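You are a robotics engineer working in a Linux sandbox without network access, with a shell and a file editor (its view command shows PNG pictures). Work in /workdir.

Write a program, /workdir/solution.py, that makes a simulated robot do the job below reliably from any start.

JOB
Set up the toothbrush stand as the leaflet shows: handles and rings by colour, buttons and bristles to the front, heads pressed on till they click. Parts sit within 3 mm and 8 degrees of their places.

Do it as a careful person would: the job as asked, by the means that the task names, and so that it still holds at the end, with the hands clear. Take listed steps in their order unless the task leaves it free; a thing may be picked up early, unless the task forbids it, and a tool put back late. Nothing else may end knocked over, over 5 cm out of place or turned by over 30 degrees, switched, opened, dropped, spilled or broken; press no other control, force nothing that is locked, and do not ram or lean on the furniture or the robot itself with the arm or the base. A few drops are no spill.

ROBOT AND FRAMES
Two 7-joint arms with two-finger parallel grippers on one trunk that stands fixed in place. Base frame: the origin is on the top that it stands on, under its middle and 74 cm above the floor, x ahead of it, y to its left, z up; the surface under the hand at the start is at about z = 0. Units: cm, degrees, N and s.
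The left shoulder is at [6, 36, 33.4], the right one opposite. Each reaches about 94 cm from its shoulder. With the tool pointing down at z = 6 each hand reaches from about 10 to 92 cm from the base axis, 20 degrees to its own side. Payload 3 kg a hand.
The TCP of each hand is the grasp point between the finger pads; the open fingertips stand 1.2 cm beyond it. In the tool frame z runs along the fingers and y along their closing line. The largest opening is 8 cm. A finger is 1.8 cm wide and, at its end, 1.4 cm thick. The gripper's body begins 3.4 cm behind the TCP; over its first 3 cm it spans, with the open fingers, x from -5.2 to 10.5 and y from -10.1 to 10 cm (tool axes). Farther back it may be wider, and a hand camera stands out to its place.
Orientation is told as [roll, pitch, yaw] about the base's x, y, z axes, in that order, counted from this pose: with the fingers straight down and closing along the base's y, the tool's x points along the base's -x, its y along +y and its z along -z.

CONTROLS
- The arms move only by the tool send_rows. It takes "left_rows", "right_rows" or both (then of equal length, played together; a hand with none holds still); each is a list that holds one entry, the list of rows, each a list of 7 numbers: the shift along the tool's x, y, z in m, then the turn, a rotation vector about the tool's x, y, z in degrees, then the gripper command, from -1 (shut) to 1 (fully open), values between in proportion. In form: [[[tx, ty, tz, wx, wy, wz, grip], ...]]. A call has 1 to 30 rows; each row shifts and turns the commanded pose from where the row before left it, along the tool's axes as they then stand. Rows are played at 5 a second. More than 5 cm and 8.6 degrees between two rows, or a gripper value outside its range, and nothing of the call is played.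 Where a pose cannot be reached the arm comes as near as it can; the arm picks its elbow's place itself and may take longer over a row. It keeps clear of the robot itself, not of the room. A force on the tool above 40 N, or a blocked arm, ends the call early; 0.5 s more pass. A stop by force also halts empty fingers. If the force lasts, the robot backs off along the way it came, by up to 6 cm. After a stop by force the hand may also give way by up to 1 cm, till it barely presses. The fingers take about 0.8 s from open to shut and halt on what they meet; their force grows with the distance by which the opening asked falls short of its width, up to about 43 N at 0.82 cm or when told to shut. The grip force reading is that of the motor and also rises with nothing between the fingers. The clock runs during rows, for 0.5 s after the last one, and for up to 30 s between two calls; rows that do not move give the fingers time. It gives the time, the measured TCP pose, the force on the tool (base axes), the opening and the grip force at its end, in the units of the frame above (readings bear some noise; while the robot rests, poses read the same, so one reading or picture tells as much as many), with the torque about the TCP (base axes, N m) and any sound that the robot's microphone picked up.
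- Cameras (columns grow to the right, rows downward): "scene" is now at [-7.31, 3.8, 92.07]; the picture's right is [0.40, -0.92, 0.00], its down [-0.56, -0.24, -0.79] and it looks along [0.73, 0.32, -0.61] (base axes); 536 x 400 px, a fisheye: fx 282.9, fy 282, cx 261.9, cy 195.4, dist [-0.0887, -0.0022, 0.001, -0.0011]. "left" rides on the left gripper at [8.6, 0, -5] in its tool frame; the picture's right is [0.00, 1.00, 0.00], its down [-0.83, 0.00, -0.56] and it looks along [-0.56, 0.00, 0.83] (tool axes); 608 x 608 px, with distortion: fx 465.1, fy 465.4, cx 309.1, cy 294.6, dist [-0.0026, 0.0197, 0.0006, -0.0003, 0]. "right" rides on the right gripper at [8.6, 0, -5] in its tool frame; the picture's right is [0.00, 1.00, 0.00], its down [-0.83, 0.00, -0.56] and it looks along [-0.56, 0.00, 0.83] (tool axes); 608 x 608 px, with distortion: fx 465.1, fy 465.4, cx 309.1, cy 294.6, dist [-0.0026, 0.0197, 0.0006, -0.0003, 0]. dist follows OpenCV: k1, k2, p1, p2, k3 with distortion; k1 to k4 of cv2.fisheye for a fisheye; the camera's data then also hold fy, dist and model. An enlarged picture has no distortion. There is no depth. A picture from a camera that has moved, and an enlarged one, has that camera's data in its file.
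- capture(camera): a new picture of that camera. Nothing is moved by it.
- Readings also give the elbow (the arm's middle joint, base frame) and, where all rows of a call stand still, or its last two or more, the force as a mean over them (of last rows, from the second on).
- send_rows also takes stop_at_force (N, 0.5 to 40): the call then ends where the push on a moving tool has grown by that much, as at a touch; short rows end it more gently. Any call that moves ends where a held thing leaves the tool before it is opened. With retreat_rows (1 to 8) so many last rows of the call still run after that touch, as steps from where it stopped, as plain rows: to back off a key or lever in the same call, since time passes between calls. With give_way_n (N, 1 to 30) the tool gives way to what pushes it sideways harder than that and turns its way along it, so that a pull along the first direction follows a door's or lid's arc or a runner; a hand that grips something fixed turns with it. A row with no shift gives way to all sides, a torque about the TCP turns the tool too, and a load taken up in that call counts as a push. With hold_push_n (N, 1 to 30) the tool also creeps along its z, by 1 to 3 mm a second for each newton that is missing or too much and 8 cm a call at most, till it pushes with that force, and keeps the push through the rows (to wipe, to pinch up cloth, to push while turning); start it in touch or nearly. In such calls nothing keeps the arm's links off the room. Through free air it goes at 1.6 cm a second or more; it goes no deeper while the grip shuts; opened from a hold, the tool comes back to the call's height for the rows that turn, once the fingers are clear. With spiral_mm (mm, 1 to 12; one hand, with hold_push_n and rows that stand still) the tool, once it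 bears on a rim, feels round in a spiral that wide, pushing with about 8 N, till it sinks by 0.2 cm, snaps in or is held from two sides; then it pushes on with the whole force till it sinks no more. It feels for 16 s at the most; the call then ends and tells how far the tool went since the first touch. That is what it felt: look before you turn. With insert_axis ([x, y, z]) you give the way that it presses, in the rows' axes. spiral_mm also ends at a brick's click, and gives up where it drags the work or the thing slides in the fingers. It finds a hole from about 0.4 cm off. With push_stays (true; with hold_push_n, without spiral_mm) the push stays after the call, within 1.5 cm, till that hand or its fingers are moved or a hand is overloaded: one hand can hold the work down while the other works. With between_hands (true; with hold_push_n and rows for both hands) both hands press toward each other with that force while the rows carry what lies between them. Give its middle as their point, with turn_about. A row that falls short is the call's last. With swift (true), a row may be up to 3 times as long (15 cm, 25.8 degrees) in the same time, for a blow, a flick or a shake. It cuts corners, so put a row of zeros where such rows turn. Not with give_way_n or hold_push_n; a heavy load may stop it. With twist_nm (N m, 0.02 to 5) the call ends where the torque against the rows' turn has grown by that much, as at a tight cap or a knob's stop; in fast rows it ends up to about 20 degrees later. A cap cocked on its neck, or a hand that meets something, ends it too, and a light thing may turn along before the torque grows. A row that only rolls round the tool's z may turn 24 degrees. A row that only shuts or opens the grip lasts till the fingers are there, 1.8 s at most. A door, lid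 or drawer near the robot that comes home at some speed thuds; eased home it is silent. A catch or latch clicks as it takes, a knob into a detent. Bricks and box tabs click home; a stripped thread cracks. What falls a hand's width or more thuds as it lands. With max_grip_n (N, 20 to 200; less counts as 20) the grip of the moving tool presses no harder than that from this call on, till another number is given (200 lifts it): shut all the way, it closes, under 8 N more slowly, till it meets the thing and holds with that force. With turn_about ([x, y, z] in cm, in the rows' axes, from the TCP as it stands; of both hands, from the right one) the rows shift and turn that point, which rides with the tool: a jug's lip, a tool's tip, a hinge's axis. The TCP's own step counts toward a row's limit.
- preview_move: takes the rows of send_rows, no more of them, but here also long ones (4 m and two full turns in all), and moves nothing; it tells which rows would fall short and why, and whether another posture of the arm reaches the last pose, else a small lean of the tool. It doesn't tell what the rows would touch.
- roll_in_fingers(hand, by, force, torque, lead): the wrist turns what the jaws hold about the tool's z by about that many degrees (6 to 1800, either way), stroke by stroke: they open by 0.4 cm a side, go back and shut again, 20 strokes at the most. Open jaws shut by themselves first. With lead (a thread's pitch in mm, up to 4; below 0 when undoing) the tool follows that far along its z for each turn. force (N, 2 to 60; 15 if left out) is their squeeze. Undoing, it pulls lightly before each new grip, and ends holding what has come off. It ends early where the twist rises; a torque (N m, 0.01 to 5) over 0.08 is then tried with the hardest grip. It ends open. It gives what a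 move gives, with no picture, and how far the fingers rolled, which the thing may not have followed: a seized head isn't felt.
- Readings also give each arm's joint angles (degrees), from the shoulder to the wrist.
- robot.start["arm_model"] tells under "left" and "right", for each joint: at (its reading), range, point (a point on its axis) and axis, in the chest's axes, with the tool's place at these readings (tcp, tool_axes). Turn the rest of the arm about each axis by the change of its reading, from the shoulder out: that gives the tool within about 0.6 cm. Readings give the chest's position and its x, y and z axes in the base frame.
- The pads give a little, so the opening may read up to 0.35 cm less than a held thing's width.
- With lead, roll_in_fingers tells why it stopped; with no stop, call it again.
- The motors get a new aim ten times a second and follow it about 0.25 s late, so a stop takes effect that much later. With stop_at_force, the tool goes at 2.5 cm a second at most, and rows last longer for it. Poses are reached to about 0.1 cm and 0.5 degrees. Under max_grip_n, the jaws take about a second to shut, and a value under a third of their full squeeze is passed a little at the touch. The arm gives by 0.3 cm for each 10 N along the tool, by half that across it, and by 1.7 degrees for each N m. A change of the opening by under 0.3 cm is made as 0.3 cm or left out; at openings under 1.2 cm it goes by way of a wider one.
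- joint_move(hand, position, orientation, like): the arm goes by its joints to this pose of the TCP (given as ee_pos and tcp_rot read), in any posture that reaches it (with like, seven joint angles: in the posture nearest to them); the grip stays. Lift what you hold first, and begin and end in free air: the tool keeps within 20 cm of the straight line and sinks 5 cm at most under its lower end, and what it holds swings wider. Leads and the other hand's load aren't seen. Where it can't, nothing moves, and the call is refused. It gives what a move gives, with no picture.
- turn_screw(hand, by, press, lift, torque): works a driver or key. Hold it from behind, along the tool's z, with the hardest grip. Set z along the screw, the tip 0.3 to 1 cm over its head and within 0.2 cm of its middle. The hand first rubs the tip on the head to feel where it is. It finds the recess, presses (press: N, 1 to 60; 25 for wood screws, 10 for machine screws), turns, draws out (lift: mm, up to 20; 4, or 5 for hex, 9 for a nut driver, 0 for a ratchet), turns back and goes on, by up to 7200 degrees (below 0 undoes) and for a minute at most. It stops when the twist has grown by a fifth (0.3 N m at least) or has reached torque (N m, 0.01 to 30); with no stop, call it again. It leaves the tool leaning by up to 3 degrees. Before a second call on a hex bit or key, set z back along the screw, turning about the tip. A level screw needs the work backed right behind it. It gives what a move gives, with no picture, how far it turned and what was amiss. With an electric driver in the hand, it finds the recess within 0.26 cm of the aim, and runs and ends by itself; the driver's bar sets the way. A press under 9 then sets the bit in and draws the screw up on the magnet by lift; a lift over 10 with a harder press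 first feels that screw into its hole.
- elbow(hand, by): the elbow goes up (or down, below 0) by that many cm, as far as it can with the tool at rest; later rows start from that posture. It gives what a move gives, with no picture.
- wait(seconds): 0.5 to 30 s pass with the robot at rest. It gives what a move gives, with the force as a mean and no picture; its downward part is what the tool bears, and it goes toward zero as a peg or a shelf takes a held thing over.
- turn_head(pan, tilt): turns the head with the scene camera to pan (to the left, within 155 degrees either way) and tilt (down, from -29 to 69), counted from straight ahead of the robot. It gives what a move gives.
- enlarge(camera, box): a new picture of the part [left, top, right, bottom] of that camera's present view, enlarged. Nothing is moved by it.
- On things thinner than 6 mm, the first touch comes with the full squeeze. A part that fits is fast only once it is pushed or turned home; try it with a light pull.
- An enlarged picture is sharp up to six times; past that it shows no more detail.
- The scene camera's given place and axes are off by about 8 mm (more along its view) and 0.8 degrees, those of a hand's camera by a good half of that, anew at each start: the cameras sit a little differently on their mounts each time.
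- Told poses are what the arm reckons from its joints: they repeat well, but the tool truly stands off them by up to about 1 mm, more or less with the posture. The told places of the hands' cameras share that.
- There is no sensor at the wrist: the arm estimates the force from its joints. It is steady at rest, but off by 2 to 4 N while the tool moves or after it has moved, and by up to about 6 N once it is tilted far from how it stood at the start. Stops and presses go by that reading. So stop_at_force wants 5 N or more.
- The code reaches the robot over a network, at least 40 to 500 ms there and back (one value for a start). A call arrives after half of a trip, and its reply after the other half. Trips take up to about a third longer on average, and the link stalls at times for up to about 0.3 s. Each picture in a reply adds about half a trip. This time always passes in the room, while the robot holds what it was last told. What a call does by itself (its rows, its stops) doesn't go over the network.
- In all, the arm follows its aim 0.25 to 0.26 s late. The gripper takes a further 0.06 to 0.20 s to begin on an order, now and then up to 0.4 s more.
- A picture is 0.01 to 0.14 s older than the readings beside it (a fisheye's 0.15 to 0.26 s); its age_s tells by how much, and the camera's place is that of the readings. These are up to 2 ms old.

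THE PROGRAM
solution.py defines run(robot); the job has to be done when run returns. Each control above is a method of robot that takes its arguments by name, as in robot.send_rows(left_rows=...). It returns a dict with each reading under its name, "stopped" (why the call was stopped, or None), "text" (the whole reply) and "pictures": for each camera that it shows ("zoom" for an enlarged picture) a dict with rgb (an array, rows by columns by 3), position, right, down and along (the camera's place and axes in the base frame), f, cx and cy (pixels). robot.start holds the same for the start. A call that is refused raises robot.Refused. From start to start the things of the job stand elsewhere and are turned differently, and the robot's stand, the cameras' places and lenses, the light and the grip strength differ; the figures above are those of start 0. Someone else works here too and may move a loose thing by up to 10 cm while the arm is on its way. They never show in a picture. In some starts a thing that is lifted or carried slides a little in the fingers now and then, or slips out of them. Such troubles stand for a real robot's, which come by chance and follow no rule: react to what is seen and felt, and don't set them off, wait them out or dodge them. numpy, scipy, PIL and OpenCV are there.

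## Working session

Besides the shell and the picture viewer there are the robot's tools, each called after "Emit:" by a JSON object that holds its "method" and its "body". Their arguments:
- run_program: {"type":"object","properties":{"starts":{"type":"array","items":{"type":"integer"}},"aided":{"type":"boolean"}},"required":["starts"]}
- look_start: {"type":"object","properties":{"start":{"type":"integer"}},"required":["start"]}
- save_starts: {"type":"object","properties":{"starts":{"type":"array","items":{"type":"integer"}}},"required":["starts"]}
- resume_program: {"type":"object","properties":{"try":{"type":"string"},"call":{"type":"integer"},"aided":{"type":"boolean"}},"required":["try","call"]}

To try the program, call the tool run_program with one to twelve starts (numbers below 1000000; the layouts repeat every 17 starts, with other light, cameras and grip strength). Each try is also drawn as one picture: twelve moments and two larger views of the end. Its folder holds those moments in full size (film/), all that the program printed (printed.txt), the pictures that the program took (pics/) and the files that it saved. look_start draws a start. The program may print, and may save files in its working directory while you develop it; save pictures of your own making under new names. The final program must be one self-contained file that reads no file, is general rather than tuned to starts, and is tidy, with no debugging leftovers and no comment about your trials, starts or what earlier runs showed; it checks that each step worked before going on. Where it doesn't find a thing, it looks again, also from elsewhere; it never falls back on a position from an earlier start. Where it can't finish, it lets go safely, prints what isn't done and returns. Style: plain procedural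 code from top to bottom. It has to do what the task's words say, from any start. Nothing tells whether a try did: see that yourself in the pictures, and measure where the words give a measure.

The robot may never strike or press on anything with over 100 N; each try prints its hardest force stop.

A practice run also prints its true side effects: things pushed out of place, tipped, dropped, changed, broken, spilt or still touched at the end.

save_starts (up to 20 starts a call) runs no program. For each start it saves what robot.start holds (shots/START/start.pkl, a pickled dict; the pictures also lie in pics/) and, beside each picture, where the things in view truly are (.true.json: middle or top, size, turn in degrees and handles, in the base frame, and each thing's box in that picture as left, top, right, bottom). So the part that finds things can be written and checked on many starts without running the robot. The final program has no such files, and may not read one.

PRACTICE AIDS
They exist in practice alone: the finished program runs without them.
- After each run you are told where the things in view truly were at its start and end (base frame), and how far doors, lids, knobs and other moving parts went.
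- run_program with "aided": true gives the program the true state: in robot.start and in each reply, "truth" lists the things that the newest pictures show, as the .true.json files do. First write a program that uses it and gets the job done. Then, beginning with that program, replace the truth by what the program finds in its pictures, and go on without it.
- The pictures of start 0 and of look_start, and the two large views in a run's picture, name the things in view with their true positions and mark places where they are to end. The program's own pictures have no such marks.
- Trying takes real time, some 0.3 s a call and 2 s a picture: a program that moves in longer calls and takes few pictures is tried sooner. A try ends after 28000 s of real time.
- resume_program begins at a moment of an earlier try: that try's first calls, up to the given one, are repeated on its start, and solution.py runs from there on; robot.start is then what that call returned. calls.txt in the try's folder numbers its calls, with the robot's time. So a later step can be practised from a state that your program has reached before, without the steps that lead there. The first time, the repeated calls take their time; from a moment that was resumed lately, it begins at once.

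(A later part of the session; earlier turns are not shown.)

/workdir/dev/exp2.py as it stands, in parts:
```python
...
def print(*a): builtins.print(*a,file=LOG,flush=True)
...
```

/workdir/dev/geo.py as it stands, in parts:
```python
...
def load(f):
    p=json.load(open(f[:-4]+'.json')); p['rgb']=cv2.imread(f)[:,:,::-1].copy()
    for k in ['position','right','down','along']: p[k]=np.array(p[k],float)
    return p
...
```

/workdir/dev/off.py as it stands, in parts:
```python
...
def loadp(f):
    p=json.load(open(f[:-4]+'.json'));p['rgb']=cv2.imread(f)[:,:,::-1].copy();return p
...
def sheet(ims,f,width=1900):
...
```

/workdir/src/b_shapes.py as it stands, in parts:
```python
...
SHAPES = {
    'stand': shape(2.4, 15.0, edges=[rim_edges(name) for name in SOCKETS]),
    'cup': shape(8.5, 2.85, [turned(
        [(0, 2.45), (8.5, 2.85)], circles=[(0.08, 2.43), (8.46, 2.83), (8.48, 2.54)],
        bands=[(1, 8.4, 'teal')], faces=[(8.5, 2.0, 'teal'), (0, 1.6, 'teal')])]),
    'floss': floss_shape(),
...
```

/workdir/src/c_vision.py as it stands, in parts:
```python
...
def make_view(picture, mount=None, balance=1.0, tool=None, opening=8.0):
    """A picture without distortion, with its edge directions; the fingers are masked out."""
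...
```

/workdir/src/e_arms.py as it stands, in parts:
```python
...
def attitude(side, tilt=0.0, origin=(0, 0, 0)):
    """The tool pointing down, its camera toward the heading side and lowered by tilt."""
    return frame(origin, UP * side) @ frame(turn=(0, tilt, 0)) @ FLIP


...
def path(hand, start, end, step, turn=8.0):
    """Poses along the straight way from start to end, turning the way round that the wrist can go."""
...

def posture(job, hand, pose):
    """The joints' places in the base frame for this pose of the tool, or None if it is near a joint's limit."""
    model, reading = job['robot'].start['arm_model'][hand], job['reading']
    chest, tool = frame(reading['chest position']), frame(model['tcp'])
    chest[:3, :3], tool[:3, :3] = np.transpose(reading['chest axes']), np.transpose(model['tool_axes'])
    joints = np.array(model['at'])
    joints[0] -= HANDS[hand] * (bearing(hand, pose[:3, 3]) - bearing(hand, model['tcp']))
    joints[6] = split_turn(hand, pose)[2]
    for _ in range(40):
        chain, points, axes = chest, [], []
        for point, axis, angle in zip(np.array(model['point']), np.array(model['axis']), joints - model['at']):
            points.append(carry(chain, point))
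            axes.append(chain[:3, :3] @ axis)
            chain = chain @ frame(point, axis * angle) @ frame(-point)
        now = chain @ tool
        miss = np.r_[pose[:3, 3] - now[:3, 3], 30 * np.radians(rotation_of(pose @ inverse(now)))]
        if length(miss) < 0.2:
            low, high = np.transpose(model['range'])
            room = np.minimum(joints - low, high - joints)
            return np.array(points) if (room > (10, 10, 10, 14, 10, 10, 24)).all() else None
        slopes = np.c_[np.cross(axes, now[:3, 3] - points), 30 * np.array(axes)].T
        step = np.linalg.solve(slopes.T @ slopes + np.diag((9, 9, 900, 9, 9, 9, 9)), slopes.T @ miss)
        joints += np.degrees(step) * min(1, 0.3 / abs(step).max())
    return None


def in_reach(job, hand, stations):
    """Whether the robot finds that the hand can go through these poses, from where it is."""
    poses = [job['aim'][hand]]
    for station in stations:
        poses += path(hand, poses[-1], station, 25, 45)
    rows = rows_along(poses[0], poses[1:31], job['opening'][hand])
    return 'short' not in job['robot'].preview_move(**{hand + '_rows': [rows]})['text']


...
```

View /workdir/start0/pics/000_scene.png

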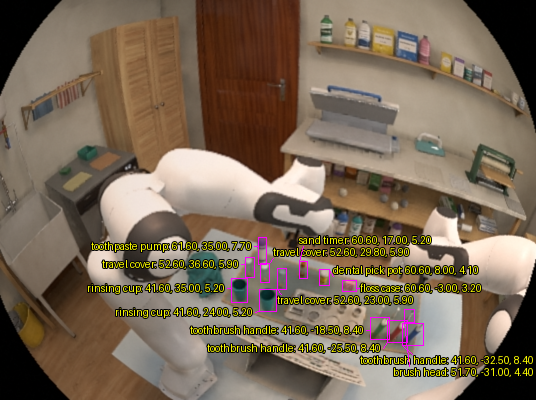

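```bash
cd /workdir && cat >> dev/off.py <<'EOF'

def runlooks(d):
    """list of (view, record) lazily: returns function n->(view,rec), n counted from 1"""
    L=pickle.load(open(d+'/looks.pkl','rb'))
    fs=[f for f in sorted(glob.glob(d+'/pics/*.png'),key=lambda f:int(os.path.basename(f).split('_')[0])) if ('left' in f or 'right' in f) and not os.path.basename(f).startswith('000')]
    def get(n):
        r=L[n-1];f=fs[n-1];v=make_view(loadp(f),r['mount'],r['bal'],r['tool'],r['w']);v['file']=f;return v,r
    get.n=len(L);get.fs=fs
    return get
def model_of(name):
    return SHAPES.get(name,SHAPES.get(name.split()[-1]))
def others_of(r,*skip): return [(model_of(n),p) for n,p,h,pl in r['parts'] if p is not None and n not in skip]
EOF
cat > /tmp/a.py <<'EOF'
exec(open('/workdir/dev/off.py').read())
g=runlooks('runs/012_start0')
ims=[]
for n in (55,56,57,58,59,60):
    v,r=g(n);ims.append(cv2.imread(v['file'])[::-1,::-1,::-1])
sheet(ims,'view/a.png')
EOF
python /tmp/a.py
```

```text
(no output)
```

View /workdir/view/a.png

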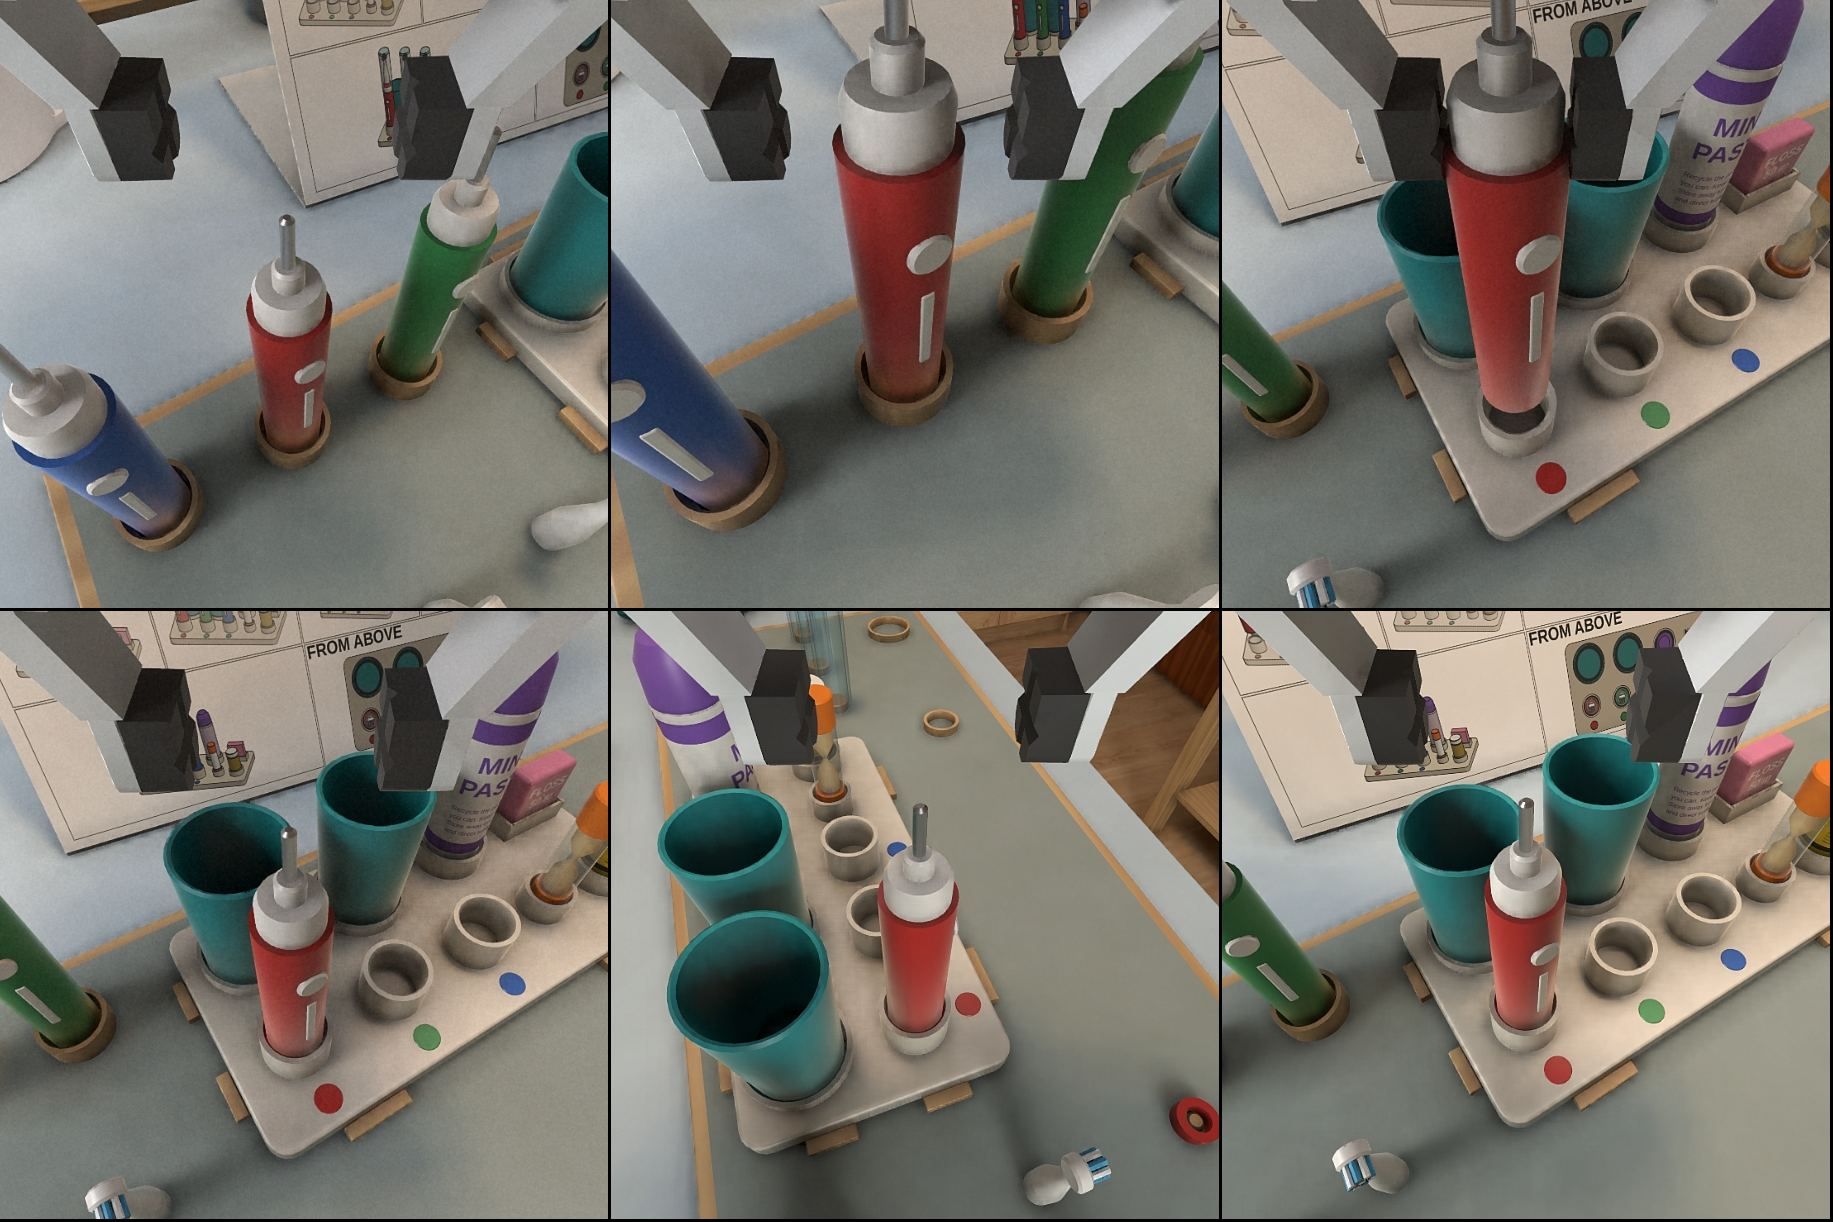

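```bash
cd /workdir && ls shots | head -30; ls runs | tr '\n' ' '; cat > /tmp/a.py <<'EOF'
exec(open('/workdir/dev/off.py').read())
S=pickle.load(open('shots/0/start.pkl','rb'))
class R: start=S
job=dict(robot=R,reading=S)
import inspect
src=open('src/e_arms.py').read()
i=src.index('def posture');j=src.index('def in_reach')
exec(src[i:j].replace('def posture','def joints_of').replace("return np.array(points) if (room > (10, 10, 10, 14, 10, 10, 24)).all() else None","return np.round(joints).astype(int).tolist()"))
for hand,p in (('left',(41.6,24)),('left',(41.6,35)),('right',(41.6,-25.5)),('right',(41.6,-32.5)),('left',(42.17,12.91)),('right',(23.4,-7.1)),('right',(18.5,-12)),('right',(13.5,-17)),('left',(23.4,-7.1)),('left',(13.5,-17))):
    for z in (8,13,20,27,35,40):
        print(hand,p,z,joints_of(job,hand,attitude(0,0,(*p,z))))
EOF
python /tmp/a.py; grep -h "^" runs/010_start0/printed.txt | head -5; cat runs/010_start0/log.txt 2>/dev/null | head -30 | cut -c1-200
```

```text
0
1
10
11
12
13
14
15
16
2
3
4
5
6
7
8
9
002_start1 003_start0 004_start0 005_start0 006_start0 007_start0 008_start0 009_start1 009_start2 009_start3 009_start4 009_start5 009_start6 009_start8 009_start9 010_start10206 010_start11908 010_start13609 010_start15311 010_start1701 010_start17012 010_start3402 010_start5103 010_start6804 010_start8505 011_start0 011_start1 011_start10 011_start14 011_start15 011_start16 011_start19 011_start5 011_start6 011_start7 012_start0 left (41.6, 24) 8 [12, 6, 6, 160, -2, 14, -160]
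left (41.6, 24) 13 [13, -5, 6, 161, 1, 24, -162]
left (41.6, 24) 20 [13, -17, 6, 159, 3, 38, -163]
left (41.6, 24) 27 [13, -26, 6, 155, 3, 51, -164]
left (41.6, 24) 35 [12, -32, 6, 147, 3, 65, -164]
left (41.6, 24) 40 [12, -33, 6, 141, 3, 73, -165]
left (41.6, 35) 8 [-5, 4, 6, 164, -1, 13, -178]
left (41.6, 35) 13 [-4, -8, 6, 164, 2, 23, -180]
left (41.6, 35) 20 [-4, -21, 6, 162, 3, 38, -181]
left (41.6, 35) 27 [-4, -30, 6, 158, 4, 52, -181]
left (41.6, 35) 35 [-5, -36, 6, 150, 4, 66, -182]
left (41.6, 35) 40 [-6, -37, 6, 143, 4, 74, -182]
right (41.6, -25.5) 8 [10, 5, 6, 161, -2, 14, -163]
right (41.6, -25.5) 13 [11, -5, 6, 162, 1, 24, -164]
right (41.6, -25.5) 20 [11, -18, 6, 160, 3, 38, -165]
right (41.6, -25.5) 27 [11, -27, 6, 156, 3, 51, -166]
right (41.6, -25.5) 35 [10, -33, 6, 147, 3, 65, -166]
right (41.6, -25.5) 40 [10, -34, 6, 141, 3, 73, -167]
right (41.6, -32.5) 8 [0, 4, 6, 163, -1, 13, -174]
right (41.6, -32.5) 13 [0, -7, 6, 164, 2, 23, -176]
right (41.6, -32.5) 20 [0, -20, 6, 162, 3, 38, -177]
right (41.6, -32.5) 27 [0, -30, 6, 158, 3, 52, -177]
right (41.6, -32.5) 35 [-1, -35, 6, 149, 4, 66, -177]
right (41.6, -32.5) 40 [-1, -37, 6, 143, 3, 74, -178]
left (42.17, 12.91) 8 [26, 12, 6, 151, -3, 18, -145]
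left (42.17, 12.91) 13 [26, 3, 6, 151, -1, 26, -147]
left (42.17, 12.91) 20 [27, -8, 6, 150, 1, 38, -148]
left (42.17, 12.91) 27 [27, -16, 6, 146, 2, 50, -149]
left (42.17, 12.91) 35 [26, -22, 6, 138, 2, 63, -149]
left (42.17, 12.91) 40 [26, -24, 6, 133, 3, 71, -150]
right (23.4, -7.1) 8 [53, 2, 6, 167, 0, 12, -121]
right (23.4, -7.1) 13 [54, -10, 6, 168, 3, 23, -123]
right (23.4, -7.1) 20 [54, -24, 6, 166, 4, 39, -124]
right (23.4, -7.1) 27 [54, -34, 6, 161, 4, 53, -124]
right (23.4, -7.1) 35 [53, -40, 6, 152, 4, 67, -124]
right (23.4, -7.1) 40 [52, -41, 6, 146, 4, 75, -125]
right (18.5, -12) 8 [58, -6, 6, 178, 4, 8, -120]
right (18.5, -12) 13 [59, -23, 6, 179, 5, 23, -121]
right (18.5, -12) 20 [59, -40, 6, 177, 5, 44, -121]
right (18.5, -12) 27 [58, -51, 6, 171, 5, 60, -121]
right (18.5, -12) 35 [56, -55, 6, 161, 5, 74, -122]
right (18.5, -12) 40 [55, -55, 6, 153, 5, 81, -122]
right (13.5, -17) 8 [68, -16, 5, 190, 11, 6, -117]
right (13.5, -17) 13 [67, -43, 6, 191, 7, 31, -115]
right (13.5, -17) 20 [66, -65, 6, 187, 6, 58, -115]
right (13.5, -17) 27 [64, -72, 6, 179, 5, 73, -116]
right (13.5, -17) 35 [61, -72, 5, 167, 5, 85, -117]
right (13.5, -17) 40 [60, -70, 5, 159, 5, 91, -118]
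left (23.4, -7.1) 8 [61, 15, 6, 144, -4, 21, -109]
left (23.4, -7.1) 13 [62, 7, 6, 144, -2, 28, -111]
left (23.4, -7.1) 20 [62, -2, 6, 143, 0, 39, -112]
left (23.4, -7.1) 27 [62, -10, 6, 139, 1, 50, -113]
left (23.4, -7.1) 35 [62, -15, 6, 132, 2, 63, -113]
left (23.4, -7.1) 40 [61, -17, 6, 127, 2, 70, -114]
left (13.5, -17) 8 [76, 23, 6, 130, -5, 27, -94]
left (13.5, -17) 13 [76, 16, 6, 130, -3, 33, -96]
left (13.5, -17) 20 [76, 8, 6, 129, -1, 42, -97]
left (13.5, -17) 27 [76, 2, 6, 126, 0, 52, -98]
left (13.5, -17) 35 [76, -3, 6, 119, 0, 64, -98]
left (13.5, -17) 40 [76, -5, 6, 114, 1, 71, -98]grep: runs/010_start0/printed.txt: No such file or directory
```

```bash
cd /workdir && ls runs/010_start1701 runs/008_start0 | grep -v png | head -20; cat dev/exp2.py; sed -n 1,40p runs/010_start1701/log.txt 2>/dev/null| cut -c1-200; sed -n 1,12p runs/012_start0/calls.txt | cut -c1-250
```

```text
runs/008_start0:
calls.txt
film
pics
printed.txt
solution.py

runs/010_start1701:
calls.txt
film
log.txt
pics
printed.txt
solution.py
import sys,builtins
LOG=open('log.txt','w')
def print(*a): builtins.print(*a,file=LOG,flush=True)
def things(r):
    t=r.get('truth',[]);return t['things'] if isinstance(t,dict) else t
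def near(r,name,p):
    L=[t for t in things(r) if name in t['name'] and 'centre' in t]
    return min(L,key=lambda t:np.linalg.norm(np.array(t['centre'])-p)) if L else None
def run(robot):
    init(robot);S.quiet=True
    O=np.array([46.1,2.02]);Z=0
    H=dict(cup=8.5,floss=4.6,pump=13.6,pot=6.4,timer=8.6,handle=15,ring=.8,head=6.9,cover=10)
    def cap(h,name,p,tag):
        r=robot.capture(camera=h);t=near(r,name,p)
        if t is None: print('   ',tag,'NOT SEEN');return None
        d=np.array(t['centre'])-p
        print('   ',tag,np.round(d,2).tolist(),t['yaw'],t['tilt'],'<<<<<<' if np.linalg.norm(d)>.33 or t['tilt']>2 else '');return t
    def sync(h): S.cmd[h]=(pose(S.last,h)[0],S.cmd[h][1])
    def job(h,name,src,dst,z0,z1,g,w,depth,safe,tilt=0,press=False):
        o=[0,-tilt,180 if h=='right' else -179.99]
        src=np.array(src,float);dst=O+dst
        print('==',name,S.last['clock'])
        go(h,[*S.cmd[h][0][:2],safe+g]);go(h,[*src,safe+g],o,w=min(8,w+2),hold=2);sync(h)
        go(h,[*src,z0+g+Z+3.5]);go(h,[*src,z0+g+Z],step=1,hold=1,stop_at_force=8)
        t=cap(h,name,[*src,z0+H[name]/2],'pre')
        if t is not None and np.linalg.norm(np.array(t['centre'][:2])-src)>.35 and t['tilt']<10:
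            src=np.array(t['centre'][:2]);go(h,[*S.cmd[h][0][:2],safe+g]);go(h,[*src,safe+g]);go(h,[*src,z0+g+Z+3.5]);go(h,[*src,z0+g+Z],step=1,hold=1,stop_at_force=8)
        go(h,None,w=0,hold=2,max_grip_n=200,tag='grip')
        go(h,[*src,z0+g+Z+3],step=1);go(h,[*src,safe+g],step=3)
        go(h,[*dst,safe+g],step=3,hold=2);sync(h);go(h,[*dst,z1+depth+g+Z+1],step=2,hold=1,tag='hover')
        t=cap(h,name,pose(S.last,h)[0]+[0,0,H[name]/2-g],'held')
        if press:
            go(h,[*dst,z1+g+Z+.3],step=.3,stop_at_force=7,tag='down')
            go(h,None,hold=14,hold_push_n=28,tag='press');sync(h)
        else: go(h,[*dst,z1+g+Z],step=.3,stop_at_force=7,tag='down')
        go(h,None,w=min(8,w+1.2),hold=2)
        go(h,S.cmd[h][0]+[0,0,4],step=1.5)
    go('right',[55,-35,35],[0,0,90]);go('right',[55,-35,35],[0,0,180])
    go('left',[55,25,35],[0,0,-90]);go('left',[55,25,35],[0,0,-179.99])
    job('left','cup',[41.6,24],[-3.6,-10.5],.9,2.3,7.4,5.6,.8,12)
    job('left','cup',[41.6,35],[-3.6,-3],.9,2.3,7.4,5.6,.8,12)
    job('left','floss',[60.6,-3],[-3.6,10.8],.9,2.3,4.0,4.2,1.4,12)
    job('left','pump',[61.6,35],[-3.6,4.2],.9,2.3,11,3.6,1.6,12)
    job('left','pot',[60.6,8],[2.6,11.5],.9,2.3,5.7,3.2,1.4,14)
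    job('left','timer',[60.6,17],[2.6,6.4],.9,2.3,7.9,2.1,1.6,13,tilt=25)
    go('left',S.cmd['left'][0]+[0,0,15]);go('left',[55,40,35],[0,0,-179.99])
    for y,d in((-18.5,-5),(-25.5,-11),(-32.5,1)): job('right','handle',[41.6,y],[2.6,d],.9,2.3,12.0,2.7,2.4,19)
    for y,d in((-18,-11),(-24.5,1),(-31,-5)): job('right','ring',[60.1,y],[2.6,d],.9,14.7,1.35,2,2.6,19)
    for y,d in((-18,-11),(-24.5,-5),(-31,1)): job('right','head',[51.6,y],[2.6,d],.9,15.5,3.9,1.4,1.8,24,press=True)
    go('right',S.cmd['right'][0]+[0,0,10]);go('right',[55,-35,35])
    for y,d in((23,-11),(29.8,-5),(36.6,1)): job('left','cover',[52.6,y],[2.6,d],.9,13.5,9.3,2.9,9,25)
    go('left',S.cmd['left'][0]+[0,0,5]);go('left',[64,0,22],[0,-30,-179.99]);r=robot.capture(camera='left')
    print([(t['name'][-6:],t['centre'],t.get('yaw'),t.get('tilt')) for t in things(r)])
== cup 12.1
    pre NOT SEEN
grip l [41.6, 24.0, 8.3] err [-0.01, -0.06, -0.01] [0.0, -0.2, -0.0] F [0.0, 0.1, -0.2] w 5.64 35.2 j [17, 5, 2, 160, -1, 14, -161]  20.5 
hover l [42.5, -8.48, 11.5] err [0.03, -0.03, 0.05] [-0.1, -0.2, -0.0] F [0.6, 0.2, -1.6] w 5.64 34.6 j [34, 24, 16, 122, -12, 35, -121]  27.8 
    held NOT SEEN
down l [42.5, -8.48, 9.7] err [0.08, -0.01, 0.08] [-0.5, -0.1, -0.0] F [0.4, 0.3, 0.8] w 5.64 35.3 j [34, 27, 16, 122, -13, 33, -121]  30.0 
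== cup 32.7
    pre NOT SEEN
grip l [41.6, 35.0, 8.3] err [0.02, 0.02, -0.05] [0.1, 0.0, -0.0] F [-0.9, 0.1, 0.4] w 5.64 35.1 j [9, 3, -7, 164, 1, 13, -179]  42.0 
hover l [42.5, -0.98, 11.5] err [0.04, 0.0, 0.04] [0.1, -0.1, -0.0] F [-0.2, 0.4, 0.1] w 5.64 35.0 j [30, 17, 15, 134, -9, 30, -128]  49.5 
    held NOT SEEN
down l [42.5, -0.98, 9.7] err [0.01, 0.02, 0.0] [0.1, 0.0, -0.0] F [-0.6, 0.5, 0.4] w 5.64 35.2 j [30, 20, 14, 133, -10, 28, -127]  51.7 
== floss 54.4
    pre NOT SEEN
grip l [60.6, -3.0, 4.9] err [-0.05, -0.07, 0.0] [0.1, 0.0, -0.0] F [-0.2, 0.2, 0.3] w 4.2 35.0 j [26, 45, 10, 97, -12, 39, -137]  62.3 
hover l [42.5, 12.82, 8.7] err [-0.03, 0.06, 0.0] [0.1, 0.0, -0.0] F [-1.0, 0.7, 0.4] w 4.2 34.5 j [18, 11, 13, 150, -8, 20, -142]  69.2 
    held NOT SEEN
down l [42.5, 12.82, 6.3] err [0.0, 0.02, 0.04] [0.1, 0.0, -0.0] F [-2.6, -0.5, 0.0] w 4.2 35.9 j [19, 15, 11, 149, -11, 16, -140]  71.6 
== pump 74.3
    pre NOT SEEN
grip l [61.6, 35.0, 11.9] err [-0.07, 0.0, -0.06] [0.0, -0.1, -0.0] F [-1.6, 0.2, 1.4] w 3.55 35.0 j [3, 20, -2, 126, 1, 33, -180]  83.5 
hover l [42.5, 6.22, 15.9] err [0.01, -0.01, -0.05] [0.1, -0.1, -0.0] F [0.4, 0.3, -1.6] w 3.53 35.3 j [21, 4, 18, 143, -3, 33, -139]  91.0 
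    held NOT SEEN
down l [42.5, 6.22, 13.3] err [0.01, 0.02, -0.03] [0.1, -0.1, -0.0] F [-0.2, 0.1, -1.3] w 3.53 34.6 j [21, 8, 17, 143, -5, 29, -137]  93.7 
== pot 96.3
    pre NOT SEEN
grip l [60.6, 8.0, 6.6] err [0.0, -0.03, -0.0] [0.0, -0.1, -0.0] F [-0.3, 1.0, -0.6] w 3.19 35.1 j [18, 35, 9, 112, -10, 34, -146]  104.5 
hover l [48.7, 13.52, 10.4] err [0.02, 0.01, -0.02] [0.1, -0.1, -0.0] F [-1.0, -0.5, -0.1] w 3.19 34.9 j [13, 14, 14, 141, -8, 26, -147]  111.2 
    held NOT SEEN
down l [48.7, 13.52, 8.0] err [-0.02, 0.01, 0.0] [0.1, -0.1, -0.0] F [0.2, 0.0, 0.7] w 3.19 35.3 j [17, 18, 10, 140, -8, 22, -146]  113.9 
== timer 116.7
    pre NOT SEEN
grip l [60.6, 17.0, 8.8] err [0.03, -0.02, 0.06] [0.1, -0.0, -0.2] F [0.2, 0.5, -1.7] w 2.05 34.6 j [10, 38, 8, 99, 2, 67, -164]  125.1 
hover l [48.7, 8.42, 12.8] err [0.05, 0.0, 0.03] [0.1, -0.0, -0.2] F [-0.2, 0.1, -1.5] w 2.05 34.3 j [16, 23, 14, 118, 8, 61, -156]  131.6 
    held NOT SEEN
down l [48.7, 8.42, 10.2] err [0.04, 0.02, 0.06] [0.1, 0.1, -0.2] F [-1.0, -0.1, -0.5] w 2.05 34.9 j [16, 26, 14, 118, 7, 59, -156]  134.2 
== handle 141.1
    pre NOT SEEN
grip r [41.6, -18.5, 12.9] err [-0.02, -0.02, -0.06] [-0.1, -0.0, 0.1] F [-1.0, -1.0, 2.2] w 2.58 35.2 j [28, -1, -2, 157, 0, 24, -154]  149.8 
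hover r [48.7, -2.98, 17.7] err [0.0, -0.01, -0.04] [-0.1, -0.0, 0.1] F [0.1, 1.4, 0.1] w 2.58 34.8 j [32, 12, 5, 129, -2, 40, -141]  157.2 
1 1.4 s send_rows
2 4.8 s send_rows
3 6.5 s send_rows
4 9.6 s send_rows
5 11.1 s turn_head
6 11.3 s enlarge
7 12.7 s preview_move
8 16.4 s send_rows
9 18.1 s send_rows
10 18.3 s capture
11 19.8 s preview_move
12 22.7 s send_rows
```

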